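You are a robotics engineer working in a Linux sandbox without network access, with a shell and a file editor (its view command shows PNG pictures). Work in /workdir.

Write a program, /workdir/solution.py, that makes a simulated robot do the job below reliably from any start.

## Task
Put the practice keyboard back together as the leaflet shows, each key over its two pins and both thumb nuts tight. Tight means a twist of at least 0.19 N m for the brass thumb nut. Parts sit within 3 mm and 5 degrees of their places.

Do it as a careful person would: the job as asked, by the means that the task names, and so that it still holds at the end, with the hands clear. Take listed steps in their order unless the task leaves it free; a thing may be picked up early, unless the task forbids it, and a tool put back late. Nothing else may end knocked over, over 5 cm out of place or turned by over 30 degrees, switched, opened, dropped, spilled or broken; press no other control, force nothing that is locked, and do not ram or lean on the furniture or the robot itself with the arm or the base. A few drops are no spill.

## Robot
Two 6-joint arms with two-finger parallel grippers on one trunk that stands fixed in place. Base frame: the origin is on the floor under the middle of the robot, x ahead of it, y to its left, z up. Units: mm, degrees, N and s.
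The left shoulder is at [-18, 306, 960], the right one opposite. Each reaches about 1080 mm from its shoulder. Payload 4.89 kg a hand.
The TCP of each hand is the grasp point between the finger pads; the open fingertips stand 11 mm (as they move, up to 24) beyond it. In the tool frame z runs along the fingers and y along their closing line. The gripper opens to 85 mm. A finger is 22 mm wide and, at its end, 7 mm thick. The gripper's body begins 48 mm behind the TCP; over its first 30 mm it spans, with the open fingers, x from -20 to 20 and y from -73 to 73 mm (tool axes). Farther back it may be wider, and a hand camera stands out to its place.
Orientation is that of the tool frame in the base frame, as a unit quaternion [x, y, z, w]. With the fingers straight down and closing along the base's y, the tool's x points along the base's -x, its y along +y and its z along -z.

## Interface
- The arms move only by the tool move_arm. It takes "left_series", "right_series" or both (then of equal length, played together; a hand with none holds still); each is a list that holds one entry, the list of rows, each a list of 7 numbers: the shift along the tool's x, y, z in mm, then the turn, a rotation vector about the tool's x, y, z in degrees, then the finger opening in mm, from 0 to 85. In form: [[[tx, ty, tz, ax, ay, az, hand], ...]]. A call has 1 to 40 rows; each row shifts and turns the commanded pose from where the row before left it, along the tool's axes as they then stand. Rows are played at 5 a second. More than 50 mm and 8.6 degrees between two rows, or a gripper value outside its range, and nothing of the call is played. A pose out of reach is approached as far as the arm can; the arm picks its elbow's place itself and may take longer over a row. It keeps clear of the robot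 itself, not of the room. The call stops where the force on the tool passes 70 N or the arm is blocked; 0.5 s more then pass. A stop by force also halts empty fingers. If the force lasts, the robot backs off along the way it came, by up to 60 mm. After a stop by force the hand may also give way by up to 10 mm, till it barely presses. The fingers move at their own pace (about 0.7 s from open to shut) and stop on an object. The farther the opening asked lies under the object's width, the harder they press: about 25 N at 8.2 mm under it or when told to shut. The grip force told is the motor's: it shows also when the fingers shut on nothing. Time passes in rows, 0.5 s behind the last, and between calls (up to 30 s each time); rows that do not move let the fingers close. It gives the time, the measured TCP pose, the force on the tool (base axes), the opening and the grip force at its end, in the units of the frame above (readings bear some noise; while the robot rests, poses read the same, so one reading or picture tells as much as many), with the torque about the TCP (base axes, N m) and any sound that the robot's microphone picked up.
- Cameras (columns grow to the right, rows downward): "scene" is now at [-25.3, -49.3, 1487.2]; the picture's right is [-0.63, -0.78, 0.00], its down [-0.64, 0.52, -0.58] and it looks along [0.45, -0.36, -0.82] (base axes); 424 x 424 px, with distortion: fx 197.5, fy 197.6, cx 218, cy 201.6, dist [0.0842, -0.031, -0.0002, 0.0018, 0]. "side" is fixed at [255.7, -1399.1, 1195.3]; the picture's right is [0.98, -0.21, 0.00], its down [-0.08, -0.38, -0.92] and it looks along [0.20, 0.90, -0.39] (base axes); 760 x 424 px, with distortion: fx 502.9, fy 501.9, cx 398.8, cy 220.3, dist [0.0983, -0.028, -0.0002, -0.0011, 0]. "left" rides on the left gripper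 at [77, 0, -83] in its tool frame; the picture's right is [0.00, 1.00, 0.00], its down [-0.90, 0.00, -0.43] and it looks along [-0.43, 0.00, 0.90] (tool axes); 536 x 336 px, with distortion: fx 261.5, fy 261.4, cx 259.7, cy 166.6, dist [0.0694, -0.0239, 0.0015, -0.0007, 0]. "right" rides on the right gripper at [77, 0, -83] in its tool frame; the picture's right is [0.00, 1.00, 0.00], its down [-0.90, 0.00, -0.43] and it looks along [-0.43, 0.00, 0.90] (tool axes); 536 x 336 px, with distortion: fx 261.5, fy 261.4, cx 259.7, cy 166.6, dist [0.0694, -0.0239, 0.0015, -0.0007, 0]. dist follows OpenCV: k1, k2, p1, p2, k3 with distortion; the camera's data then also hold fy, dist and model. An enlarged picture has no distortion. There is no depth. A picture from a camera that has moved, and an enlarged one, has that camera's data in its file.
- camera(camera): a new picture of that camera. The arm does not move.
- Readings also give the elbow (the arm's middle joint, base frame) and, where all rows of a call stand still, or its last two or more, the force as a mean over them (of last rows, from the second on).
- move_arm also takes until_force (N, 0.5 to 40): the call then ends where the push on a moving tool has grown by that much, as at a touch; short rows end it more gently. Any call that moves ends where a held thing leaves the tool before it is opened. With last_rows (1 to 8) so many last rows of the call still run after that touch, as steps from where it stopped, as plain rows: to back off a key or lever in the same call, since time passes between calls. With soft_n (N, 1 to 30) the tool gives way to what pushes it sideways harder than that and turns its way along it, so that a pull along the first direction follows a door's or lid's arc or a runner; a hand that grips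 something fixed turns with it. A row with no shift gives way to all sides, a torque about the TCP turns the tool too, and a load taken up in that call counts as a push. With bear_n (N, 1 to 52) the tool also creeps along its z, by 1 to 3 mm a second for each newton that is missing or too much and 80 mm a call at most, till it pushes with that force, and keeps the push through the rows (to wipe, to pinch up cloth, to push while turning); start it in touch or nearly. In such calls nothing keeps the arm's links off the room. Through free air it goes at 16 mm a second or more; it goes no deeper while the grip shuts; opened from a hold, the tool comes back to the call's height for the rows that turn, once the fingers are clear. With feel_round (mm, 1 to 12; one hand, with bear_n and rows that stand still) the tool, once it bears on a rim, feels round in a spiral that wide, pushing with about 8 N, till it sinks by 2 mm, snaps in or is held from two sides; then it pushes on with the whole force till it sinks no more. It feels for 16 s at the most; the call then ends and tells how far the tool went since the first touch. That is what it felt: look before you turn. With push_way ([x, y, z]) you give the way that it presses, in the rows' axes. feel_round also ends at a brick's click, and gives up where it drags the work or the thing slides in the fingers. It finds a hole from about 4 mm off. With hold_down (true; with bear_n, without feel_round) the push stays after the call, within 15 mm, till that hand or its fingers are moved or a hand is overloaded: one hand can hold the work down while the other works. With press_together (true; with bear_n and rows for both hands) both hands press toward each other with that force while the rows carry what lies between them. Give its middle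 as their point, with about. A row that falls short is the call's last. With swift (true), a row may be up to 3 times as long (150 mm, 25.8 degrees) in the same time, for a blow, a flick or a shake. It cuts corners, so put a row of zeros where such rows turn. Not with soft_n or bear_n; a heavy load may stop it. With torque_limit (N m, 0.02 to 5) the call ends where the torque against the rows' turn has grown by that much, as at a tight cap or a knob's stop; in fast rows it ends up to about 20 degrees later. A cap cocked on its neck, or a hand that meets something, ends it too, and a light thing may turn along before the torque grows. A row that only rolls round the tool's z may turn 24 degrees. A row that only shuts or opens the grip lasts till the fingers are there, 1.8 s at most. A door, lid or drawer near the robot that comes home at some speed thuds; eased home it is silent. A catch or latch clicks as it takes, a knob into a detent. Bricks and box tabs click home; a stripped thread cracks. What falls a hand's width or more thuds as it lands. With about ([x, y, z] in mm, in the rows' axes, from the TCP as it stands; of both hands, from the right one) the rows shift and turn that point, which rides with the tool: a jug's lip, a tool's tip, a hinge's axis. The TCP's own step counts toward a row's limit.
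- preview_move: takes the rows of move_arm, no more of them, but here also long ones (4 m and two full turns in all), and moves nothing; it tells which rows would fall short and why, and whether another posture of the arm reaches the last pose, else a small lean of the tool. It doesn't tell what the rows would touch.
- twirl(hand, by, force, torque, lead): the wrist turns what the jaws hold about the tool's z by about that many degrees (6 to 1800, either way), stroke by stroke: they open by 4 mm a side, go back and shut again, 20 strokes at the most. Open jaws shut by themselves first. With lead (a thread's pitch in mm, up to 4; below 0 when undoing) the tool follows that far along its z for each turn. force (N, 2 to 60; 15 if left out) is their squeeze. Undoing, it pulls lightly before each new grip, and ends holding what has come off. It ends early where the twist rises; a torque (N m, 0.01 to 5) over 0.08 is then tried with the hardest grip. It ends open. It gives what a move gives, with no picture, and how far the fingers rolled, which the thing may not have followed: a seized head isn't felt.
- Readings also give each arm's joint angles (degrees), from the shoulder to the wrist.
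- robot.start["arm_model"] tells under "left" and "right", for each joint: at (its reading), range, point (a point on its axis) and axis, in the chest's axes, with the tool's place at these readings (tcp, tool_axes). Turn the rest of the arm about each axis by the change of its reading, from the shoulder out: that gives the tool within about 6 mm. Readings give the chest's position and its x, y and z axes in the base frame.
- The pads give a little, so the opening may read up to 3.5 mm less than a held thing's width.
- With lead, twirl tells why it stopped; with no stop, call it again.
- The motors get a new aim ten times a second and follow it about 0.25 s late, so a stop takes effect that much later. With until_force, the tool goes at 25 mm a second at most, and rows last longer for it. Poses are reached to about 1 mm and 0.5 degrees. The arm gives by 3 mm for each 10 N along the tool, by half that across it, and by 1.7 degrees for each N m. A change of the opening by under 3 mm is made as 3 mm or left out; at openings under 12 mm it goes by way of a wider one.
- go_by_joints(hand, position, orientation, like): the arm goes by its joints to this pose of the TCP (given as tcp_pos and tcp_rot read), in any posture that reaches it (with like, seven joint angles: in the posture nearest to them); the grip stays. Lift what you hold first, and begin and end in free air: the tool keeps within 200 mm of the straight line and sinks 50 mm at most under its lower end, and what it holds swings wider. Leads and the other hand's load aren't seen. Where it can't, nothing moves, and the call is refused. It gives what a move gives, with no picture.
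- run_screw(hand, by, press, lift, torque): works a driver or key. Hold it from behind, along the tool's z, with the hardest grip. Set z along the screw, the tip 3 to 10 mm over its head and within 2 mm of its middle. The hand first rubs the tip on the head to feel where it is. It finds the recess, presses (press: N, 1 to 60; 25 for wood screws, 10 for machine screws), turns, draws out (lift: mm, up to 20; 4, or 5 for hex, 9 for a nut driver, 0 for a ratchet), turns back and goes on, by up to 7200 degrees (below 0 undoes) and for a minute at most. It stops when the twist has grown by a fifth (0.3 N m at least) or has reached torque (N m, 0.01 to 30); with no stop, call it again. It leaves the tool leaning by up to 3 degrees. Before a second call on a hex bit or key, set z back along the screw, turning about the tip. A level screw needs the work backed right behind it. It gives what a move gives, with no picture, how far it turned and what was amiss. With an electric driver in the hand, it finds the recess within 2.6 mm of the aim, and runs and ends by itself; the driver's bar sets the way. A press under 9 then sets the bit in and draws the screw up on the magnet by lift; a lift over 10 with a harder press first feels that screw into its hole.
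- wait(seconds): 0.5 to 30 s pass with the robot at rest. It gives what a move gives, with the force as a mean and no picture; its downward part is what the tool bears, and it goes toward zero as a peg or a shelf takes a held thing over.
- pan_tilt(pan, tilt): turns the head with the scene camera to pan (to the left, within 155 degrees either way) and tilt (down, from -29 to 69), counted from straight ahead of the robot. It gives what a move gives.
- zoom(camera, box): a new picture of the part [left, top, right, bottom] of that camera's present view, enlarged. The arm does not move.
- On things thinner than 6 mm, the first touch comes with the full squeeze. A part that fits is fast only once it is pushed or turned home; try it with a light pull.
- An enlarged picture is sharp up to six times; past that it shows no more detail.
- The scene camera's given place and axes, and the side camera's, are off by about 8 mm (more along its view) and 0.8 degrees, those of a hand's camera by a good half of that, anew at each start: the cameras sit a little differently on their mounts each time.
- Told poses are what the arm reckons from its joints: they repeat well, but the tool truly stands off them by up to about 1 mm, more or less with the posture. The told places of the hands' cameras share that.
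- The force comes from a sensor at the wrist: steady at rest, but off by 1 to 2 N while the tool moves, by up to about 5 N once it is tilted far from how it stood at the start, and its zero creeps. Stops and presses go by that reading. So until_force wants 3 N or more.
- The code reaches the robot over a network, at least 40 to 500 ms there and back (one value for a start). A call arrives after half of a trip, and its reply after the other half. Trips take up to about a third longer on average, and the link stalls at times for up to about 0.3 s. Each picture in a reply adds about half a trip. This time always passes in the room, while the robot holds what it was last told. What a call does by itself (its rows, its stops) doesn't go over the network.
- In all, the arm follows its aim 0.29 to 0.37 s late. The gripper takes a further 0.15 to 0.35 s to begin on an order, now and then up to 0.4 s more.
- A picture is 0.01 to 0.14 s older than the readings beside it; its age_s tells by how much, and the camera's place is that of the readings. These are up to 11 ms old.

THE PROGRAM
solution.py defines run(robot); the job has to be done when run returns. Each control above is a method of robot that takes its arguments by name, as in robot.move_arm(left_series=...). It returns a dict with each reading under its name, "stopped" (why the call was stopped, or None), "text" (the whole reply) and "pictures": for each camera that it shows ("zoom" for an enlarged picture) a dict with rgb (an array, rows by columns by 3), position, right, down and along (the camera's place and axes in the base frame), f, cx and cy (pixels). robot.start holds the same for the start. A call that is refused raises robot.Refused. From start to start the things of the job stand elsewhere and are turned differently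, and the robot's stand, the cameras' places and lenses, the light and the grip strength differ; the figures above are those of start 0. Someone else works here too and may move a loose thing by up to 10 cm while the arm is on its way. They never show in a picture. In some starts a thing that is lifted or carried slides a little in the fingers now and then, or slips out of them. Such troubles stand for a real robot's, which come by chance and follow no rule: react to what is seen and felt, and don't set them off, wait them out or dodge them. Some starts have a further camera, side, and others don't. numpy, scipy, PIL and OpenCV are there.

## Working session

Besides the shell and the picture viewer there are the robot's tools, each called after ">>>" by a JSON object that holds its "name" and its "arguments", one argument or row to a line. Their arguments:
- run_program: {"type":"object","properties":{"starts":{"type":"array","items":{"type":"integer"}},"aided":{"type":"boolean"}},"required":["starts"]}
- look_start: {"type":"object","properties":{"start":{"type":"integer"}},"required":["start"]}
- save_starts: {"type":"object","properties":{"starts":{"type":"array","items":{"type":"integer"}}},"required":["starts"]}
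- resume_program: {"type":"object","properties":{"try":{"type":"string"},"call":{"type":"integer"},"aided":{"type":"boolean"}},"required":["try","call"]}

Start 0 reads:
clock: 0.0
left_tcp_pos: [472.8, -28.8, 1114.0]
left_tcp_rot: [0.0, 1.0, 0.0, 0.0]
left_force: [0.0, 0.0, 0.0]
left_moment: [0.0, 0.0, 0.0]
left_width: 85.1
left_gripper_force: 0.1
left_joint angles: [34.7, 14.1, 0.0, 78.3, 92.3, 90.0, 34.7]
left_elbow: [141.1, 355.1, 1372.0]
right_tcp_pos: [207.1, -924.8, 1089.8]
right_tcp_rot: [0.0, 1.0, 0.0, 0.0]
right_force: [0.0, 0.0, 0.0]
right_moment: [0.0, 0.0, 0.0]
right_width: 85.1
right_gripper_force: 0.1
right_joint angles: [-88.6, 2.7, 0.0, 95.1, 97.8, 90.0, -88.6]
right_elbow: [68.0, -440.0, 1384.9]
chest position: [-0.1, 0.0, 960.0]
chest axes: [[1.0, 0.0004, 0.0], [-0.0004, 1.0, 0.0], [0.0, 0.0, 1.0]]
head pan, tilt: [-39.1, 54.9]
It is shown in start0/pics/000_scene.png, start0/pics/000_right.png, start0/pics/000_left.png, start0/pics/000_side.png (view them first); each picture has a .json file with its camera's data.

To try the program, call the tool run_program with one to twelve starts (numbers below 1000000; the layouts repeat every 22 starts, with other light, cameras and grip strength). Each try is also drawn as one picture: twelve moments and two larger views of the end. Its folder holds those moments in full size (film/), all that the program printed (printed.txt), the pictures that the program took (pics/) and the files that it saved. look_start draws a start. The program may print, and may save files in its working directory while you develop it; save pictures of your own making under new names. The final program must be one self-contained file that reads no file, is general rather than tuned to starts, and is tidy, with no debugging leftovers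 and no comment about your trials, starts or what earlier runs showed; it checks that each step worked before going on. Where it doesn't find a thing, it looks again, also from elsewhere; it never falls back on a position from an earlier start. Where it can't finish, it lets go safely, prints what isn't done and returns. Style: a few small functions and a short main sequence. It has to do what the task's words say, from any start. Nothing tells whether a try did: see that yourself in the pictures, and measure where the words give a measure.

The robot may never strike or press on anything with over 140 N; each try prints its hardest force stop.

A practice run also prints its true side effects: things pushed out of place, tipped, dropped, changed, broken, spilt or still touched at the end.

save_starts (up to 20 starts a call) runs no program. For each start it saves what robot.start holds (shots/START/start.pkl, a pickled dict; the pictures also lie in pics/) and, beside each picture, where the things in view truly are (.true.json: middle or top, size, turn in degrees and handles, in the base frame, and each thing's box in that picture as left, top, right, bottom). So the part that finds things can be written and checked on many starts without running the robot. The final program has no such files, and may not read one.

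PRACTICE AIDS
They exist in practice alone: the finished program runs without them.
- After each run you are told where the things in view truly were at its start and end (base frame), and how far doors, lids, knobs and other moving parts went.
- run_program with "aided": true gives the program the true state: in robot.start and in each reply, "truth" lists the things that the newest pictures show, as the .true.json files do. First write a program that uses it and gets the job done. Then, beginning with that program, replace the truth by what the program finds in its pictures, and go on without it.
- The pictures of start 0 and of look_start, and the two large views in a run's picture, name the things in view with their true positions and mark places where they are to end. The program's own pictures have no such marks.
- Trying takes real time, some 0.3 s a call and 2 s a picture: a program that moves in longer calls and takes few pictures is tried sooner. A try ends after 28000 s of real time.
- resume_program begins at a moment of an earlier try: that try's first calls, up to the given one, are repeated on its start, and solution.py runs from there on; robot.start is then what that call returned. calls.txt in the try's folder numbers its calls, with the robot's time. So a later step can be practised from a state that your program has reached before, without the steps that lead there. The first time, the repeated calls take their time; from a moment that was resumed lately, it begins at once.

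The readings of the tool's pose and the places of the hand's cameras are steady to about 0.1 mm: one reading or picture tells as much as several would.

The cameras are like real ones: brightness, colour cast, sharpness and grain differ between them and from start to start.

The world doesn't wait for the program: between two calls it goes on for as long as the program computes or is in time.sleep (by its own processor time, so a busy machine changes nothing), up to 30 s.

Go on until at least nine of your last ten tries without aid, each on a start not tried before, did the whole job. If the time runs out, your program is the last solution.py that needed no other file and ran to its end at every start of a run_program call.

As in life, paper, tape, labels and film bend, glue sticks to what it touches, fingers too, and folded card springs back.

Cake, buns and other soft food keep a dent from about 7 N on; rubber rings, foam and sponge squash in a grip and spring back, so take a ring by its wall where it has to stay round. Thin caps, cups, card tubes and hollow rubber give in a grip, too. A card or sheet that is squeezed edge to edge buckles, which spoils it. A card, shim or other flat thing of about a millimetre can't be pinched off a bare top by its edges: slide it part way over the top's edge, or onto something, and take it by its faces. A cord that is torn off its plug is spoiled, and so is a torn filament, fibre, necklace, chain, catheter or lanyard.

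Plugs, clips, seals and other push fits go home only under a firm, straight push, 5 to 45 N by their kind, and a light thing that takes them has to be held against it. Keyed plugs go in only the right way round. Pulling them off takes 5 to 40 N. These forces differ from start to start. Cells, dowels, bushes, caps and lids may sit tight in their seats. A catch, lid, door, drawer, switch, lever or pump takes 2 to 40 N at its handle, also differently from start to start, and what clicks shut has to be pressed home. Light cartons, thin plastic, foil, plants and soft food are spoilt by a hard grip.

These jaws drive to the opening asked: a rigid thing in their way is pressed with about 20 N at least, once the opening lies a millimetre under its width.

```bash
cd /workdir; ls -laR . | head -50; cat start0/pics/*.json; nproc; free -g; python3 -V
```

```text
.:
total 16
drwxr-xr-x  4 agent agent 4096 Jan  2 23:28 .
drwxr-xr-x 22 root  root  4096 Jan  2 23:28 ..
drwxr-xr-x  2 agent agent 4096 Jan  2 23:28 pics
drwxr-xr-x  3 agent agent 4096 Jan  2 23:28 start0

./pics:
total 8
drwxr-xr-x 2 agent agent 4096 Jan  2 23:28 .
drwxr-xr-x 4 agent agent 4096 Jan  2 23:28 ..

./start0:
total 12
drwxr-xr-x 3 agent agent 4096 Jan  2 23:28 .
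drwxr-xr-x 4 agent agent 4096 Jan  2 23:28 ..
drwxr-xr-x 2 agent agent 4096 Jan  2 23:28 pics

./start0/pics:
total 1368
drwxr-xr-x 2 agent agent   4096 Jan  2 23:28 .
drwxr-xr-x 3 agent agent   4096 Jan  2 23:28 ..
-rw-r--r-- 1 agent agent    273 Jan  1  1970 000_left.json
-rw-r--r-- 1 agent agent 255182 Jan  1  1970 000_left.png
-rw-r--r-- 1 agent agent    275 Jan  1  1970 000_right.json
-rw-r--r-- 1 agent agent 256156 Jan  1  1970 000_right.png
-rw-r--r-- 1 agent agent    275 Jan  1  1970 000_scene.json
-rw-r--r-- 1 agent agent 296135 Jan  1  1970 000_scene.png
-rw-r--r-- 1 agent agent    277 Jan  1  1970 000_side.json
-rw-r--r-- 1 agent agent 560360 Jan  1  1970 000_side.png
{"position": [397.6, -28.9, 1196.5], "right": [0.0012, 1.0, -0.0006], "down": [0.9036, -0.0008, 0.4284], "along": [0.4284, -0.001, -0.9036], "f": 261.5, "cx": 259.7, "cy": 166.6, "fy": 261.4, "dist": [0.0694, -0.0239, 0.0015, -0.0007, 0], "model": "radial", "age_s": 0.032}{"position": [130.6, -924.6, 1172.2], "right": [0.0011, 1.0, -0.0003], "down": [0.9032, -0.0008, 0.4293], "along": [0.4293, -0.0008, -0.9032], "f": 261.5, "cx": 259.7, "cy": 166.6, "fy": 261.4, "dist": [0.0694, -0.0239, 0.0015, -0.0007, 0], "model": "radial", "age_s": 0.042}{"position": [-25.3, -49.3, 1487.2], "right": [-0.6302, -0.7765, 0.0], "down": [-0.6352, 0.5155, -0.5751], "along": [0.4465, -0.3624, -0.8181], "f": 197.5, "cx": 218.0, "cy": 201.6, "fy": 197.6, "dist": [0.0842, -0.031, -0.0002, 0.0018, 0], "model": "radial", "age_s": 0.038}{"position": [255.7, -1399.1, 1195.3], "right": [0.9769, -0.2135, 0.0], "down": [-0.0839, -0.3841, -0.9195], "along": [0.1963, 0.8983, -0.3932], "f": 502.9, "cx": 398.8, "cy": 220.3, "fy": 501.9, "dist": [0.0983, -0.028, -0.0002, -0.0011, 0], "model": "radial", "age_s": 0.032}2
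               total        used        free      shared  buff/cache   available
Mem:               3           0           3           0           0           3
Swap:              0           0           0
Python 3.13.15
```

View /workdir/start0/pics/000_scene.png

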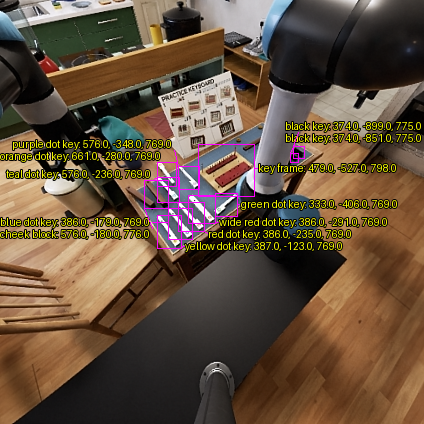

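View /workdir/start0/pics/000_right.png

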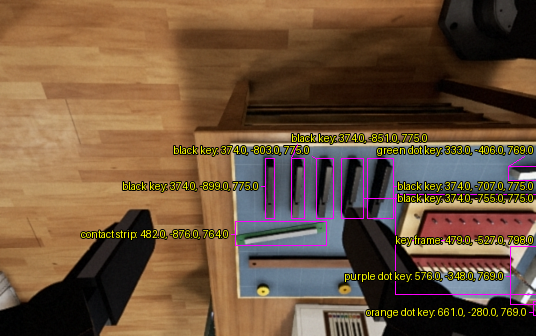

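View /workdir/start0/pics/000_left.png

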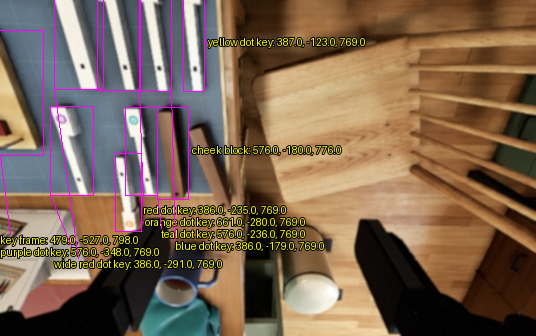

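View /workdir/start0/pics/000_side.png

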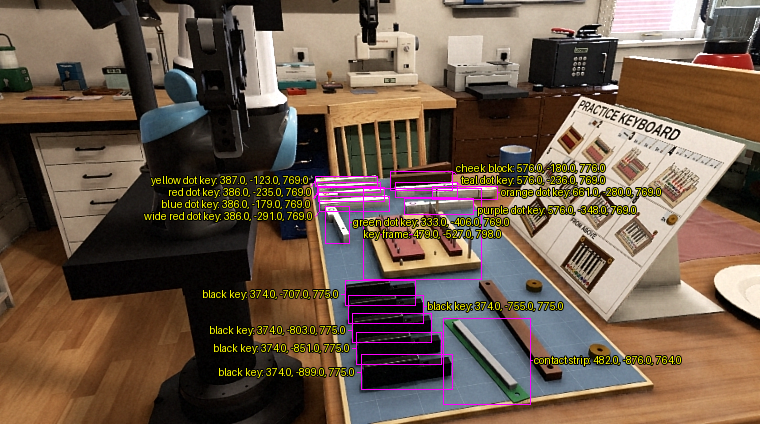

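>>> {"name": "save_starts", "arguments": {
  "starts": [0,1,2,3,4,5,6,7,8,9,10,11,12,13,14,15,16,17,18,19]
}}

```text
shots/0: start.pkl, pics/000_scene.true.json, pics/000_right.true.json, pics/000_left.true.json, pics/000_side.true.json
shots/1: start.pkl, pics/000_scene.true.json, pics/000_right.true.json, pics/000_left.true.json, pics/000_side.true.json
shots/2: start.pkl, pics/000_scene.true.json, pics/000_right.true.json, pics/000_left.true.json, pics/000_side.true.json
shots/3: start.pkl, pics/000_scene.true.json, pics/000_right.true.json, pics/000_left.true.json, pics/000_side.true.json
shots/4: start.pkl, pics/000_scene.true.json, pics/000_right.true.json, pics/000_left.true.json, pics/000_side.true.json
shots/5: start.pkl, pics/000_scene.true.json, pics/000_right.true.json, pics/000_left.true.json, pics/000_side.true.json
shots/6: start.pkl, pics/000_scene.true.json, pics/000_right.true.json, pics/000_left.true.json, pics/000_side.true.json
shots/7: start.pkl, pics/000_scene.true.json, pics/000_right.true.json, pics/000_left.true.json, pics/000_side.true.json
shots/8: start.pkl, pics/000_scene.true.json, pics/000_right.true.json, pics/000_left.true.json, pics/000_side.true.json
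shots/9: start.pkl, pics/000_scene.true.json, pics/000_right.true.json, pics/000_left.true.json, pics/000_side.true.json
shots/10: start.pkl, pics/000_scene.true.json, pics/000_right.true.json, pics/000_left.true.json, pics/000_side.true.json
shots/11: start.pkl, pics/000_scene.true.json, pics/000_right.true.json, pics/000_left.true.json, pics/000_side.true.json
shots/12: start.pkl, pics/000_scene.true.json, pics/000_right.true.json, pics/000_left.true.json, pics/000_side.true.json
shots/13: start.pkl, pics/000_scene.true.json, pics/000_right.true.json, pics/000_left.true.json, pics/000_side.true.json
shots/14: start.pkl, pics/000_scene.true.json, pics/000_right.true.json, pics/000_left.true.json, pics/000_side.true.json
shots/15: start.pkl, pics/000_scene.true.json, pics/000_right.true.json, pics/000_left.true.json, pics/000_side.true.json
shots/16: start.pkl, pics/000_scene.true.json, pics/000_right.true.json, pics/000_left.true.json, pics/000_side.true.json
shots/17: start.pkl, pics/000_scene.true.json, pics/000_right.true.json, pics/000_left.true.json, pics/000_side.true.json
shots/18: start.pkl, pics/000_scene.true.json, pics/000_right.true.json, pics/000_left.true.json, pics/000_side.true.json
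shots/19: start.pkl, pics/000_scene.true.json, pics/000_right.true.json, pics/000_left.true.json, pics/000_side.true.json
```

>>> {"name": "look_start", "arguments": {
  "start": 1
}}

```text
clock: 0.0
left_tcp_pos: [583.2, 349.6, 1051.4]
left_tcp_rot: [0.0, 1.0, 0.0, 0.0]
left_force: [0.0, 0.0, 0.0]
left_moment: [0.0, 0.0, 0.0]
left_width: 85.1
left_gripper_force: 0.1
left_joint angles: [-7.0, 3.9, 0.0, 99.4, 103.3, 90.0, -7.0]
left_elbow: [89.8, 417.0, 1384.0]
right_tcp_pos: [627.7, -119.4, 1020.4]
right_tcp_rot: [0.001, 1.0, 0.0, 0.0]
right_force: [0.0, 0.0, 0.0]
right_moment: [0.0, 0.0, 0.0]
right_width: 85.1
right_gripper_force: 0.0
right_joint angles: [15.9, 20.4, 0.0, 83.7, 104.1, 90.0, 15.9]
right_elbow: [200.9, -372.8, 1358.1]
chest position: [0.0, 0.0, 960.0]
chest axes: [[1.0, 0.0, 0.0], [0.0, 1.0, 0.0], [0.0, 0.0, 1.0]]
head pan, tilt: [6.0, 52.5]
pictures: runs/002_start1/pics/000_scene.png, runs/002_start1/pics/000_right.png, runs/002_start1/pics/000_left.png, runs/002_start1/pics/000_side.png
```

```bash
cd /workdir; ls -R shots/0 runs; cat shots/0/pics/000_scene.true.json; echo; cat shots/0/pics/000_right.true.json; python3 -c "
import pickle
s=pickle.load(open('shots/0/start.pkl','rb'))
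for k,v in s.items():
    if k!='pictures': print(k,v)
for k,v in s['pictures'].items():
    print(k,{a:(b if a!='rgb' else b.shape) for a,b in v.items()})
"; pip list 2>/dev/null
```

```text
runs:
002_start1

runs/002_start1:
pics

runs/002_start1/pics:
000_left.json
000_left.png
000_right.json
000_right.png
000_scene.json
000_scene.png
000_side.json
000_side.png

shots/0:
pics
start.pkl

shots/0/pics:
000_left.json
000_left.png
000_left.true.json
000_right.json
000_right.png
000_right.true.json
000_scene.json
000_scene.png
000_scene.true.json
000_side.json
000_side.png
000_side.true.json
{"time_s": 0.0, "things": [{"name": "key frame", "centre": [479.0, -527.0, 798.0], "size": [244.0, 176.0, 79.0], "yaw": -90.0, "tilt": 0, "foot_top_z": [759.0, 838.0], "box": [198, 144, 254, 196]}, {"name": "red dot key", "centre": [386.0, -235.0, 769.0], "size": [22.0, 160.0, 20.0], "yaw": -90.0, "tilt": 0, "foot_top_z": [759.0, 779.0], "box": [178, 202, 204, 231]}, {"name": "black key", "centre": [374.0, -707.0, 775.0], "size": [12.0, 113.0, 32.0], "yaw": -90.0, "tilt": 0, "foot_top_z": [759.0, 791.0]}, {"name": "orange dot key", "centre": [661.0, -280.0, 769.0], "size": [22.0, 160.0, 20.0], "yaw": 85.0, "tilt": 0, "foot_top_z": [759.0, 779.0], "box": [157, 162, 176, 186]}, {"name": "black key", "centre": [374.0, -755.0, 775.0], "size": [12.0, 113.0, 32.0], "yaw": -90.0, "tilt": 0, "foot_top_z": [759.0, 791.0]}, {"name": "yellow dot key", "centre": [387.0, -123.0, 769.0], "size": [23.0, 160.0, 20.0], "yaw": -90.0, "tilt": 0, "foot_top_z": [759.0, 779.0], "box": [157, 215, 181, 248]}, {"name": "green dot key", "centre": [333.0, -406.0, 769.0], "size": [22.0, 160.0, 20.0], "yaw": -175.0, "tilt": 0, "foot_top_z": [759.0, 779.0], "box": [215, 193, 237, 216]}, {"name": "black key", "centre":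 [374.0, -803.0, 775.0], "size": [12.0, 113.0, 32.0], "yaw": -90.0, "tilt": 0, "foot_top_z": [759.0, 791.0]}, {"name": "teal dot key", "centre": [576.0, -236.0, 769.0], "size": [22.0, 160.0, 20.0], "yaw": -90.0, "tilt": 0, "foot_top_z": [759.0, 779.0], "box": [157, 177, 179, 202]}, {"name": "black key", "centre": [374.0, -851.0, 775.0], "size": [12.0, 113.0, 32.0], "yaw": -90.0, "tilt": 0, "foot_top_z": [759.0, 791.0], "box": [290, 153, 298, 162]}, {"name": "blue dot key", "centre": [386.0, -179.0, 769.0], "size": [22.0, 160.0, 20.0], "yaw": -90.0, "tilt": 0, "foot_top_z": [759.0, 779.0], "box": [168, 208, 192, 239]}, {"name": "black key", "centre": [374.0, -899.0, 775.0], "size": [12.0, 113.0, 32.0], "yaw": -90.0, "tilt": 0, "foot_top_z": [759.0, 791.0], "box": [293, 146, 304, 158]}, {"name": "purple dot key", "centre": [576.0, -348.0, 769.0], "size": [23.0, 160.0, 20.0], "yaw": -90.0, "tilt": 0, "foot_top_z": [759.0, 779.0], "box": [178, 166, 199, 189]}, {"name": "wide red dot key", "centre": [386.0, -291.0, 769.0], "size": [23.0, 160.0, 20.0], "yaw": -90.0, "tilt": 0, "foot_top_z": [759.0, 779.0], "box": [188, 195, 215, 223]}, {"name": "contact strip", "centre": [482.0, -876.0, 764.0], "size": [180.0, 24.0, 11.0], "yaw": 100.0, "tilt": 0, "foot_top_z": [759.0, 770.0]}, {"name": "cheek block", "centre": [576.0, -180.0, 776.0], "size": [22.0, 160.0, 34.0], "yaw": -90.0, "tilt": 0, "foot_top_z": [759.0, 793.0], "box": [144, 180, 168, 208]}]}
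{"time_s": 0.0, "things": [{"name": "key frame", "centre": [479.0, -527.0, 798.0], "size": [244.0, 176.0, 79.0], "yaw": -90.0, "tilt": 0, "foot_top_z": [759.0, 838.0], "box": [395, 194, 541, 294]}, {"name": "red dot key", "centre": [386.0, -235.0, 769.0], "size": [22.0, 160.0, 20.0], "yaw": -90.0, "tilt": 0, "foot_top_z": [759.0, 779.0]}, {"name": "black key", "centre": [374.0, -707.0, 775.0], "size": [12.0, 113.0, 32.0], "yaw": -90.0, "tilt": 0, "foot_top_z": [759.0, 791.0], "box": [367, 158, 393, 218]}, {"name": "orange dot key", "centre": [661.0, -280.0, 769.0], "size": [22.0, 160.0, 20.0], "yaw": 85.0, "tilt": 0, "foot_top_z": [759.0, 779.0], "box": [533, 301, 541, 315]}, {"name": "black key", "centre": [374.0, -755.0, 775.0], "size": [12.0, 113.0, 32.0], "yaw": -90.0, "tilt": 0, "foot_top_z": [759.0, 791.0], "box": [341, 158, 363, 218]}, {"name": "yellow dot key", "centre": [387.0, -123.0, 769.0], "size": [23.0, 160.0, 20.0], "yaw": -90.0, "tilt": 0, "foot_top_z": [759.0, 779.0]}, {"name": "green dot key", "centre": [333.0, -406.0, 769.0], "size": [22.0, 160.0, 20.0], "yaw": -175.0, "tilt": 0, "foot_top_z": [759.0, 779.0], "box": [508, 166, 540, 180]}, {"name": "black key", "centre": [374.0, -803.0, 775.0], "size": [12.0, 113.0, 32.0], "yaw": -90.0, "tilt": 0, "foot_top_z": [759.0, 791.0], "box": [316, 158, 333, 218]}, {"name": "teal dot key", "centre": [576.0, -236.0, 769.0], "size": [22.0, 160.0, 20.0], "yaw": -90.0, "tilt": 0, "foot_top_z": [759.0, 779.0]}, {"name": "black key", "centre": [374.0, -851.0, 775.0], "size": [12.0, 113.0, 32.0], "yaw": -90.0, "tilt": 0, "foot_top_z": [759.0, 791.0], "box": [291, 158, 304, 218]}, {"name": "blue dot key", "centre": [386.0, -179.0, 769.0], "size": [22.0, 160.0, 20.0], "yaw": -90.0, "tilt": 0, "foot_top_z": [759.0, 779.0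]}, {"name": "black key", "centre": [374.0, -899.0, 775.0], "size": [12.0, 113.0, 32.0], "yaw": -90.0, "tilt": 0, "foot_top_z": [759.0, 791.0], "box": [265, 158, 274, 218]}, {"name": "purple dot key", "centre": [576.0, -348.0, 769.0], "size": [23.0, 160.0, 20.0], "yaw": -90.0, "tilt": 0, "foot_top_z": [759.0, 779.0], "box": [510, 246, 541, 304]}, {"name": "wide red dot key", "centre": [386.0, -291.0, 769.0], "size": [23.0, 160.0, 20.0], "yaw": -90.0, "tilt": 0, "foot_top_z": [759.0, 779.0]}, {"name": "contact strip", "centre": [482.0, -876.0, 764.0], "size": [180.0, 24.0, 11.0], "yaw": 100.0, "tilt": 0, "foot_top_z": [759.0, 770.0], "box": [235, 221, 326, 245]}, {"name": "cheek block", "centre": [576.0, -180.0, 776.0], "size": [22.0, 160.0, 34.0], "yaw": -90.0, "tilt": 0, "foot_top_z": [759.0, 793.0]}]}stopped None
text clock: 0.0
left_tcp_pos: [472.8, -28.8, 1114.0]
left_tcp_rot: [0.0, 1.0, 0.0, 0.0]
left_force: [0.0, 0.0, 0.0]
left_moment: [0.0, 0.0, 0.0]
left_width: 85.1
left_gripper_force: 0.1
left_joint angles: [34.7, 14.1, 0.0, 78.3, 92.3, 90.0, 34.7]
left_elbow: [141.1, 355.1, 1372.0]
right_tcp_pos: [207.1, -924.8, 1089.8]
right_tcp_rot: [0.0, 1.0, 0.0, 0.0]
right_force: [0.0, 0.0, 0.0]
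right_moment: [0.0, 0.0, 0.0]
right_width: 85.1
right_gripper_force: 0.1
right_joint angles: [-88.6, 2.7, 0.0, 95.1, 97.8, 90.0, -88.6]
right_elbow: [68.0, -440.0, 1384.9]
chest position: [-0.1, 0.0, 960.0]
chest axes: [[1.0, 0.0004, 0.0], [-0.0004, 1.0, 0.0], [0.0, 0.0, 1.0]]
head pan, tilt: [-39.1, 54.9]
clock 0.0
left_tcp_pos [472.8, -28.8, 1114.0]
left_tcp_rot [0.0, 1.0, 0.0, 0.0]
left_force [0.0, 0.0, 0.0]
left_moment [0.0, 0.0, 0.0]
left_width 85.1
left_gripper_force 0.1
left_joint angles [34.7, 14.1, 0.0, 78.3, 92.3, 90.0, 34.7]
left_elbow [141.1, 355.1, 1372.0]
right_tcp_pos [207.1, -924.8, 1089.8]
right_tcp_rot [0.0, 1.0, 0.0, 0.0]
right_force [0.0, 0.0, 0.0]
right_moment [0.0, 0.0, 0.0]
right_width 85.1
right_gripper_force 0.1
right_joint angles [-88.6, 2.7, 0.0, 95.1, 97.8, 90.0, -88.6]
right_elbow [68.0, -440.0, 1384.9]
chest position [-0.1, 0.0, 960.0]
chest axes [[1.0, 0.0004, 0.0], [-0.0004, 1.0, 0.0], [0.0, 0.0, 1.0]]
head pan, tilt [-39.1, 54.9]
arm_model {'left': {'at': [34.69, 14.09, 0.0, 78.28, 92.35, 89.97, 34.69], 'range': [[-170.0, 170.0], [-95.0, 112.0], [0.0, 0.0], [2.0, 164.0], [-66.0, 273.0], [-170.0, 170.0], [-175.0, 175.0]], 'point': [[60.0, 420.0, 0.0], [-18.5, 306.5, 0.0], [-18.5, 306.5, 0.0], [141.1, 355.4, 412.2], [463.1, 132.5, 396.0], [390.8, 28.0, 396.0], [473.0, -28.9, 296.0]], 'axis': [[0.0, 0.0, -1.0], [0.5691, 0.8222, 0.0], [0.0, 0.0, 0.0], [0.5691, 0.8222, 0.0], [-0.5691, -0.8222, 0.0], [0.8222, -0.5691, -0.0004], [0.0006, 0.0003, 1.0]], 'slides': [False, False, False, False, False, False, False], 'tcp': [472.9, -29.0, 153.9], 'tool_axes': [[-1.0, 0.0001, 0.0006], [0.0001, 1.0, -0.0003], [-0.0006, -0.0003, -1.0]]}, 'right': {'at': [-88.57, 2.68, 0.0, 95.05, 97.76, 90.0, -88.57], 'range': [[-170.0, 170.0], [-95.0, 112.0], [0.0, 0.0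], [2.0, 164.0], [-66.0, 273.0], [-170.0, 170.0], [-175.0, 175.0]], 'point': [[60.0, -420.0, 0.0], [198.0, -416.6, 0.0], [198.0, -416.6, 0.0], [67.5, -439.7, 424.5], [77.2, -828.0, 371.8], [204.1, -824.9, 371.8], [206.6, -924.9, 271.8]], 'axis': [[0.0, 0.0, 1.0], [0.9997, 0.0249, 0.0], [0.0, 0.0, 0.0], [0.9997, 0.0249, 0.0], [-0.9997, -0.0249, 0.0], [-0.0249, 0.9997, -0.0005], [0.0001, -0.0005, -1.0]], 'slides': [False, False, False, False, False, False, False], 'tcp': [206.7, -925.0, 129.8], 'tool_axes': [[-1.0, 0.0, -0.0001], [0.0, 1.0, -0.0005], [0.0001, -0.0005, -1.0]]}}
scene {'position': array([ -25.3,  -49.3, 1487.2]), 'right': array([-0.6302, -0.7765,  0.    ]), 'down': array([-0.6352,  0.5155, -0.5751]), 'along': array([ 0.4465, -0.3624, -0.8181]), 'f': 197.5, 'cx': 218.0, 'cy': 201.6, 'fy': 197.6, 'dist': array([ 0.0842, -0.031 , -0.0002,  0.0018,  0.    ]), 'model': 'radial', 'age_s': 0.038, 'rgb': (424, 424, 3)}
right {'position': array([ 130.6, -924.6, 1172.2]), 'right': array([ 1.1e-03,  1.0e+00, -3.0e-04]), 'down': array([ 9.032e-01, -8.000e-04,  4.293e-01]), 'along': array([ 4.293e-01, -8.000e-04, -9.032e-01]), 'f': 261.5, 'cx': 259.7, 'cy': 166.6, 'fy': 261.4, 'dist': array([ 0.0694, -0.0239,  0.0015, -0.0007,  0.    ]), 'model': 'radial', 'age_s': 0.042, 'rgb': (336, 536, 3)}
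left {'position': array([ 397.6,  -28.9, 1196.5]), 'right': array([ 1.2e-03,  1.0e+00, -6.0e-04]), 'down': array([ 9.036e-01, -8.000e-04,  4.284e-01]), 'along': array([ 0.4284, -0.001 , -0.9036]), 'f': 261.5, 'cx': 259.7, 'cy': 166.6, 'fy': 261.4, 'dist': array([ 0.0694, -0.0239,  0.0015, -0.0007,  0.    ]), 'model': 'radial', 'age_s': 0.032, 'rgb': (336, 536, 3)}
side {'position': array([  255.7, -1399.1,  1195.3]), 'right': array([ 0.9769, -0.2135,  0.    ]), 'down': array([-0.0839, -0.3841, -0.9195]), 'along': array([ 0.1963,  0.8983, -0.3932]), 'f': 502.9, 'cx': 398.8, 'cy': 220.3, 'fy': 501.9, 'dist': array([ 0.0983, -0.028 , -0.0002, -0.0011,  0.    ]), 'model': 'radial', 'age_s': 0.032, 'rgb': (424, 760, 3)}
```

View /workdir/runs/002_start1/pics/000_scene.png

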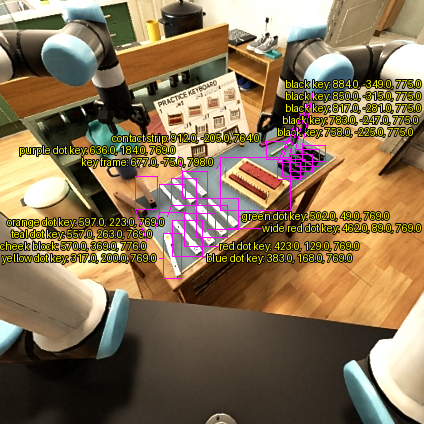

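View /workdir/runs/002_start1/pics/000_side.png

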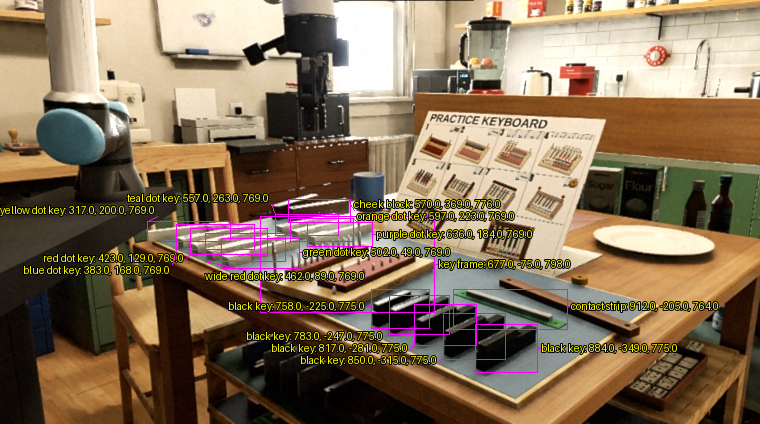

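>>> {"name": "save_starts", "arguments": {
  "starts": [20,21,22,23,24,25,26,27,28,29,30,31,32,33,34,35,36,37,38,39]
}}

```text
shots/20: start.pkl, pics/000_scene.true.json, pics/000_right.true.json, pics/000_left.true.json, pics/000_side.true.json
shots/21: start.pkl, pics/000_scene.true.json, pics/000_right.true.json, pics/000_left.true.json, pics/000_side.true.json
shots/22: start.pkl, pics/000_scene.true.json, pics/000_right.true.json, pics/000_left.true.json, pics/000_side.true.json
shots/23: start.pkl, pics/000_scene.true.json, pics/000_right.true.json, pics/000_left.true.json, pics/000_side.true.json
shots/24: start.pkl, pics/000_scene.true.json, pics/000_right.true.json, pics/000_left.true.json, pics/000_side.true.json
shots/25: start.pkl, pics/000_scene.true.json, pics/000_right.true.json, pics/000_left.true.json, pics/000_side.true.json
shots/26: start.pkl, pics/000_scene.true.json, pics/000_right.true.json, pics/000_left.true.json, pics/000_side.true.json
shots/27: start.pkl, pics/000_scene.true.json, pics/000_right.true.json, pics/000_left.true.json, pics/000_side.true.json
shots/28: start.pkl, pics/000_scene.true.json, pics/000_right.true.json, pics/000_left.true.json, pics/000_side.true.json
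shots/29: start.pkl, pics/000_scene.true.json, pics/000_right.true.json, pics/000_left.true.json, pics/000_side.true.json
shots/30: start.pkl, pics/000_scene.true.json, pics/000_right.true.json, pics/000_left.true.json, pics/000_side.true.json
shots/31: start.pkl, pics/000_scene.true.json, pics/000_right.true.json, pics/000_left.true.json, pics/000_side.true.json
shots/32: start.pkl, pics/000_scene.true.json, pics/000_right.true.json, pics/000_left.true.json, pics/000_side.true.json
shots/33: start.pkl, pics/000_scene.true.json, pics/000_right.true.json, pics/000_left.true.json, pics/000_side.true.json
shots/34: start.pkl, pics/000_scene.true.json, pics/000_right.true.json, pics/000_left.true.json, pics/000_side.true.json
shots/35: start.pkl, pics/000_scene.true.json, pics/000_right.true.json, pics/000_left.true.json, pics/000_side.true.json
shots/36: start.pkl, pics/000_scene.true.json, pics/000_right.true.json, pics/000_left.true.json, pics/000_side.true.json
shots/37: start.pkl, pics/000_scene.true.json, pics/000_right.true.json, pics/000_left.true.json, pics/000_side.true.json
shots/38: start.pkl, pics/000_scene.true.json, pics/000_right.true.json, pics/000_left.true.json, pics/000_side.true.json
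shots/39: start.pkl, pics/000_scene.true.json, pics/000_right.true.json, pics/000_left.true.json, pics/000_side.true.json
```

```bash
cd /workdir; mkdir -p tools view; cat > tools/survey.py <<'E'
import pickle,json,glob,numpy as np,cv2
from PIL import Image
ims=[]
for i in range(40):
    s=pickle.load(open(f'shots/{i}/start.pkl','rb'))
    t=json.load(open(f'shots/{i}/pics/000_scene.true.json'))['things']
    fr=[x for x in t if x['name']=='key frame'][0]
    print(i,fr['centre'],fr['yaw'],fr['size'],fr['foot_top_z'],list(s['pictures']),s['head pan, tilt'],s['left_tcp_pos'],s['right_tcp_pos'],s['chest position'],len(t),[ (round(p['f']),p['rgb'].shape[:2]) for p in s['pictures'].values()][:2])
    im=s['pictures']['scene']['rgb'].copy()
    cv2.putText(im,str(i),(5,400),0,1,(255,255,0),2)
    ims.append(im)
for k in range(2):
    a=ims[k*12:k*12+12]
    Image.fromarray(np.vstack([np.hstack(a[r*4:r*4+4]) for r in range(3)])).save(f'view/scenes{k}.png')
E
python3 tools/survey.py
```

```text
0 [479.0, -527.0, 798.0] -90.0 [244.0, 176.0, 79.0] [759.0, 838.0] ['scene', 'right', 'left', 'side'] [-39.1, 54.9] [472.8, -28.8, 1114.0] [207.1, -924.8, 1089.8] [-0.1, 0.0, 960.0] 16 [(198, (424, 424)), (262, (336, 536))]
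1 [677.0, -75.0, 798.0] 54.0 [244.0, 176.0, 79.0] [759.0, 838.0] ['scene', 'right', 'left', 'side'] [6.0, 52.5] [583.2, 349.6, 1051.4] [627.7, -119.4, 1020.4] [0.0, 0.0, 960.0] 16 [(220, (424, 424)), (262, (336, 536))]
2 [672.0, -135.0, 798.0] -58.0 [244.0, 176.0, 79.0] [759.0, 838.0] ['scene', 'right', 'left', 'side'] [1.6, 48.6] [614.7, 291.2, 1091.4] [579.3, -189.6, 1012.9] [-0.2, -0.0, 960.0] 16 [(219, (424, 424)), (262, (336, 536))]
3 [512.0, -629.0, 798.0] -97.0 [244.0, 176.0, 79.0] [759.0, 838.0] ['scene', 'right', 'left', 'side'] [-40.4, 55.6] [382.6, -62.9, 1098.8] [207.0, -922.5, 1090.5] [0.0, 0.0, 959.9] 16 [(193, (424, 424)), (262, (336, 536))]
4 [659.0, 16.0, 798.0] -45.0 [244.0, 176.0, 79.0] [759.0, 838.0] ['scene', 'right', 'left', 'side'] [4.9, 54.0] [654.3, 406.4, 1011.7] [550.8, -104.6, 1083.7] [0.0, 0.1, 959.9] 16 [(187, (424, 424)), (262, (336, 536))]
5 [601.0, -105.0, 798.0] 25.0 [244.0, 176.0, 79.0] [759.0, 838.0] ['scene', 'right', 'left', 'side'] [-4.3, 52.2] [562.4, 191.2, 1072.9] [522.1, -203.6, 1077.2] [-0.1, 0.1, 960.0] 16 [(191, (424, 424)), (262, (336, 536))]
6 [483.0, -600.0, 798.0] -90.0 [244.0, 176.0, 79.0] [759.0, 838.0] ['scene', 'right', 'left', 'side'] [-39.3, 50.5] [560.8, -4.9, 1051.9] [414.4, -469.0, 1072.8] [-0.0, -0.0, 959.8] 16 [(202, (424, 424)), (262, (336, 536))]
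7 [411.0, -629.0, 798.0] 7.0 [244.0, 176.0, 79.0] [759.0, 838.0] ['scene', 'right', 'left', 'side'] [-45.2, 53.2] [469.1, -73.9, 1022.6] [206.6, -923.6, 1085.8] [0.1, 0.1, 960.0] 16 [(191, (424, 424)), (262, (336, 536))]
8 [692.0, -88.0, 798.0] -45.0 [244.0, 176.0, 79.0] [759.0, 838.0] ['scene', 'right', 'left', 'side'] [0.9, 53.5] [649.5, 223.9, 1071.0] [514.7, -222.0, 1031.7] [-0.1, -0.1, 960.0] 16 [(190, (424, 424)), (262, (336, 536))]
9 [680.0, -147.0, 798.0] -50.0 [244.0, 176.0, 79.0] [759.0, 838.0] ['scene', 'right', 'left', 'side'] [-1.7, 51.8] [526.9, 191.1, 1094.0] [592.8, -208.2, 1087.8] [0.1, -0.1, 960.2] 16 [(188, (424, 424)), (262, (336, 536))]
10 [453.0, -666.0, 798.0] 0.0 [244.0, 176.0, 79.0] [759.0, 838.0] ['scene', 'right', 'left', 'side'] [-42.8, 51.4] [471.1, -55.7, 1114.9] [360.6, -499.3, 1093.9] [0.1, 0.1, 960.0] 16 [(188, (424, 424)), (262, (336, 536))]
11 [581.0, -107.0, 798.0] 123.0 [244.0, 176.0, 79.0] [759.0, 838.0] ['scene', 'right', 'left', 'side'] [-8.5, 49.4] [511.4, 229.1, 1111.1] [619.3, -248.5, 1026.0] [0.1, 0.0, 960.2] 16 [(184, (424, 424)), (262, (336, 536))]
12 [656.0, -133.0, 798.0] -129.0 [244.0, 176.0, 79.0] [759.0, 838.0] ['scene', 'right', 'left', 'side'] [0.4, 52.0] [574.3, 178.1, 1082.5] [610.7, -265.8, 1107.4] [-0.0, -0.1, 960.0] 16 [(184, (424, 424)), (262, (336, 536))]
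13 [689.0, -119.0, 798.0] -134.0 [244.0, 176.0, 79.0] [759.0, 838.0] ['scene', 'right', 'left', 'side'] [5.0, 50.6] [617.7, 396.2, 1044.7] [545.6, -127.2, 1040.8] [0.1, 0.1, 959.9] 16 [(210, (424, 424)), (262, (336, 536))]
14 [662.0, -11.0, 798.0] 35.0 [244.0, 176.0, 79.0] [759.0, 838.0] ['scene', 'right', 'left', 'side'] [5.7, 55.3] [527.3, 333.8, 1013.4] [543.9, -135.5, 1106.5] [-0.2, 0.0, 959.9] 16 [(188, (424, 424)), (262, (336, 536))]
15 [676.0, 11.0, 798.0] 142.0 [244.0, 176.0, 79.0] [759.0, 838.0] ['scene', 'right', 'left', 'side'] [7.3, 55.9] [624.6, 379.9, 1029.2] [610.2, -147.8, 1036.5] [0.1, 0.0, 960.0] 16 [(209, (424, 424)), (262, (336, 536))]
16 [661.0, -121.0, 798.0] -78.0 [244.0, 176.0, 79.0] [759.0, 838.0] ['scene', 'right', 'left', 'side'] [-4.2, 55.5] [699.9, 396.4, 1030.9] [522.1, -205.5, 1069.9] [-0.1, 0.1, 959.9] 16 [(184, (424, 424)), (262, (336, 536))]
17 [433.0, -550.0, 798.0] -90.0 [244.0, 176.0, 79.0] [759.0, 838.0] ['scene', 'right', 'left', 'side'] [-40.1, 53.7] [473.9, -21.3, 1112.7] [402.6, -441.7, 1101.4] [0.1, -0.1, 960.0] 16 [(196, (424, 424)), (262, (336, 536))]
18 [660.0, -38.0, 798.0] 105.0 [244.0, 176.0, 79.0] [759.0, 838.0] ['scene', 'right', 'left', 'side'] [1.6, 48.4] [591.3, 394.9, 1076.5] [534.9, -167.5, 1029.9] [-0.0, 0.2, 960.1] 16 [(202, (424, 424)), (262, (336, 536))]
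19 [433.0, -600.0, 798.0] -90.0 [244.0, 176.0, 79.0] [759.0, 838.0] ['scene', 'right', 'left', 'side'] [-42.8, 52.5] [470.8, -60.8, 1108.3] [342.0, -520.3, 1042.3] [-0.2, 0.1, 959.8] 16 [(218, (424, 424)), (262, (336, 536))]
20 [433.0, -100.0, 798.0] -90.0 [244.0, 176.0, 79.0] [759.0, 838.0] ['scene', 'right', 'left', 'side'] [-6.7, 57.3] [536.5, 257.9, 1027.5] [586.8, -147.5, 1089.4] [0.1, -0.0, 960.0] 16 [(185, (424, 424)), (262, (336, 536))]
21 [677.0, -243.0, 798.0] -42.0 [244.0, 176.0, 79.0] [759.0, 838.0] ['scene', 'right', 'left', 'side'] [-1.3, 51.7] [647.8, 177.7, 1018.4] [585.0, -333.3, 1052.1] [0.2, 0.2, 960.0] 16 [(187, (424, 424)), (262, (336, 536))]
22 [479.0, -527.0, 798.0] -90.0 [244.0, 176.0, 79.0] [759.0, 838.0] ['scene', 'right', 'left', 'side'] [-34.6, 56.0] [474.2, -8.5, 1110.1] [206.5, -928.0, 1058.0] [-0.0, -0.3, 960.1] 16 [(200, (424, 424)), (262, (336, 536))]
23 [677.0, -75.0, 798.0] 54.0 [244.0, 176.0, 79.0] [759.0, 838.0] ['scene', 'right', 'left', 'side'] [3.3, 59.2] [628.2, 349.1, 1055.6] [619.8, -185.5, 1030.1] [0.0, -0.0, 959.8] 16 [(202, (424, 424)), (262, (336, 536))]
24 [672.0, -135.0, 798.0] -58.0 [244.0, 176.0, 79.0] [759.0, 838.0] ['scene', 'right', 'left', 'side'] [-0.2, 55.3] [534.2, 169.6, 1031.4] [621.0, -319.8, 1009.8] [0.1, 0.1, 959.9] 16 [(190, (424, 424)), (262, (336, 536))]
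25 [512.0, -629.0, 798.0] -97.0 [244.0, 176.0, 79.0] [759.0, 838.0] ['scene', 'right', 'left', 'side'] [-42.1, 53.1] [556.4, -68.3, 1056.8] [422.8, -450.2, 1072.0] [0.0, 0.1, 960.1] 16 [(195, (424, 424)), (262, (336, 536))]
26 [659.0, 16.0, 798.0] -45.0 [244.0, 176.0, 79.0] [759.0, 838.0] ['scene', 'right', 'left', 'side'] [7.7, 55.7] [564.7, 376.0, 1007.9] [548.2, -114.1, 1051.0] [0.1, -0.1, 960.1] 16 [(203, (424, 424)), (262, (336, 536))]
27 [601.0, -105.0, 798.0] 25.0 [244.0, 176.0, 79.0] [759.0, 838.0] ['scene', 'right', 'left', 'side'] [-4.5, 50.7] [521.8, 205.0, 1091.2] [583.9, -219.0, 1028.1] [0.2, -0.1, 960.0] 16 [(190, (424, 424)), (262, (336, 536))]
28 [483.0, -600.0, 798.0] -90.0 [244.0, 176.0, 79.0] [759.0, 838.0] ['scene', 'right', 'left', 'side'] [-41.8, 50.1] [467.8, -79.5, 1046.2] [206.9, -925.0, 1004.1] [-0.1, -0.0, 960.0] 16 [(210, (424, 424)), (262, (336, 536))]
29 [411.0, -629.0, 798.0] 7.0 [244.0, 176.0, 79.0] [759.0, 838.0] ['scene', 'right', 'left', 'side'] [-46.4, 48.9] [474.3, -13.5, 1100.8] [207.8, -918.4, 1014.4] [0.1, 0.0, 960.1] 16 [(186, (424, 424)), (262, (336, 536))]
30 [692.0, -88.0, 798.0] -45.0 [244.0, 176.0, 79.0] [759.0, 838.0] ['scene', 'right', 'left', 'side'] [-0.9, 48.4] [635.2, 367.3, 1004.8] [540.0, -265.6, 1011.1] [-0.1, 0.0, 960.0] 16 [(211, (424, 424)), (262, (336, 536))]
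31 [680.0, -147.0, 798.0] -50.0 [244.0, 176.0, 79.0] [759.0, 838.0] ['scene', 'right', 'left', 'side'] [-1.5, 52.1] [581.6, 173.1, 1054.5] [583.5, -214.7, 1057.3] [0.0, -0.0, 960.1] 16 [(195, (424, 424)), (262, (336, 536))]
32 [453.0, -666.0, 798.0] 0.0 [244.0, 176.0, 79.0] [759.0, 838.0] ['scene', 'right', 'left', 'side'] [-44.9, 51.9] [559.2, -33.5, 1063.3] [334.1, -503.4, 1026.7] [0.1, 0.1, 960.1] 16 [(187, (424, 424)), (262, (336, 536))]
33 [581.0, -107.0, 798.0] 123.0 [244.0, 176.0, 79.0] [759.0, 838.0] ['scene', 'right', 'left', 'side'] [-9.4, 49.6] [648.8, 220.1, 1036.7] [534.4, -171.7, 1092.2] [0.1, -0.2, 960.1] 16 [(185, (424, 424)), (262, (336, 536))]
34 [656.0, -133.0, 798.0] -129.0 [244.0, 176.0, 79.0] [759.0, 838.0] ['scene', 'right', 'left', 'side'] [-4.3, 50.1] [516.5, 216.8, 1074.3] [525.3, -193.4, 1057.2] [-0.1, -0.0, 960.0] 16 [(211, (424, 424)), (262, (336, 536))]
35 [689.0, -119.0, 798.0] -134.0 [244.0, 176.0, 79.0] [759.0, 838.0] ['scene', 'right', 'left', 'side'] [1.5, 49.2] [603.4, 249.2, 1053.7] [538.5, -155.9, 1092.1] [-0.1, -0.1, 960.0] 16 [(215, (424, 424)), (262, (336, 536))]
36 [662.0, -11.0, 798.0] 35.0 [244.0, 176.0, 79.0] [759.0, 838.0] ['scene', 'right', 'left', 'side'] [-0.2, 54.4] [578.6, 376.2, 1052.3] [625.3, -146.6, 1007.5] [0.1, 0.1, 959.9] 16 [(198, (424, 424)), (262, (336, 536))]
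37 [676.0, 11.0, 798.0] 142.0 [244.0, 176.0, 79.0] [759.0, 838.0] ['scene', 'right', 'left', 'side'] [4.0, 47.1] [599.6, 348.6, 1013.4] [556.9, -59.2, 1031.3] [0.0, -0.1, 960.0] 16 [(207, (424, 424)), (262, (336, 536))]
38 [661.0, -121.0, 798.0] -78.0 [244.0, 176.0, 79.0] [759.0, 838.0] ['scene', 'right', 'left', 'side'] [0.2, 59.2] [541.2, 305.8, 1101.0] [701.7, -328.1, 1029.7] [0.0, -0.0, 960.1] 16 [(211, (424, 424)), (262, (336, 536))]
39 [433.0, -550.0, 798.0] -90.0 [244.0, 176.0, 79.0] [759.0, 838.0] ['scene', 'right', 'left', 'side'] [-44.6, 57.5] [557.3, -60.0, 1064.9] [207.8, -914.9, 1043.2] [-0.1, -0.1, 960.1] 16 [(190, (424, 424)), (262, (336, 536))]
```

View /workdir/view/scenes0.png

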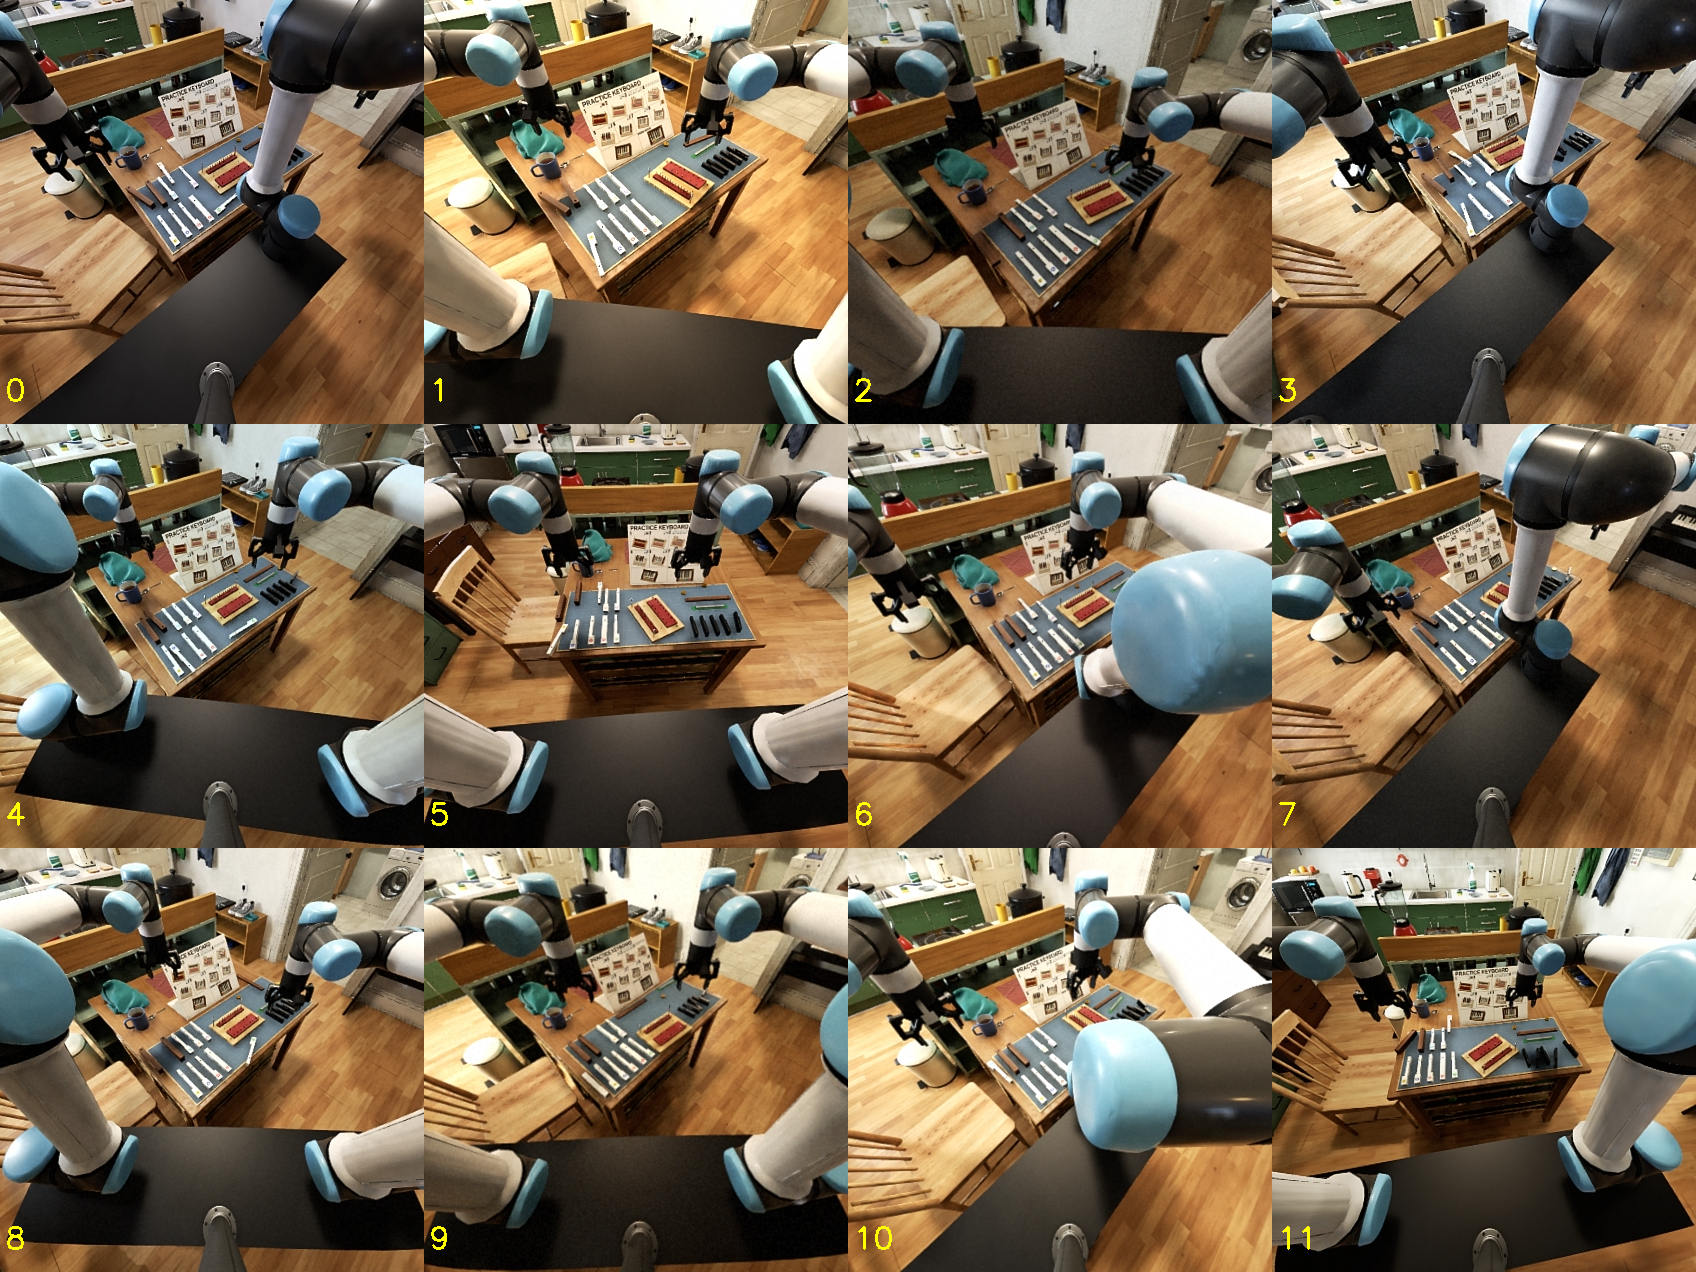

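```bash
cd /workdir; cat > solution.py <<'E'
import numpy as np, json
from PIL import Image
def run(robot):
    s=robot.start
    print(json.dumps(s.get('truth')))
    for i,b in enumerate([[500,80,760,330],[560,110,660,190],[640,130,740,210],[520,170,620,250],[600,190,700,270],[540,220,640,300]]):
        r=robot.zoom(camera='side',box=b)
        p=r['pictures']['zoom']
        print({k:(v if k!='rgb' else v.shape) for k,v in p.items()})
        Image.fromarray(p['rgb']).save(f'z{i}.png')
    print(r['text'])
    print(r.keys())
    r=robot.move_arm(right_series=[[[0,0,0,0,0,0,85]]])
    print(r['text'])
    print(r.keys(), r['pictures'].keys())
    print(dir(robot))
E
```

```text
(no output)
```

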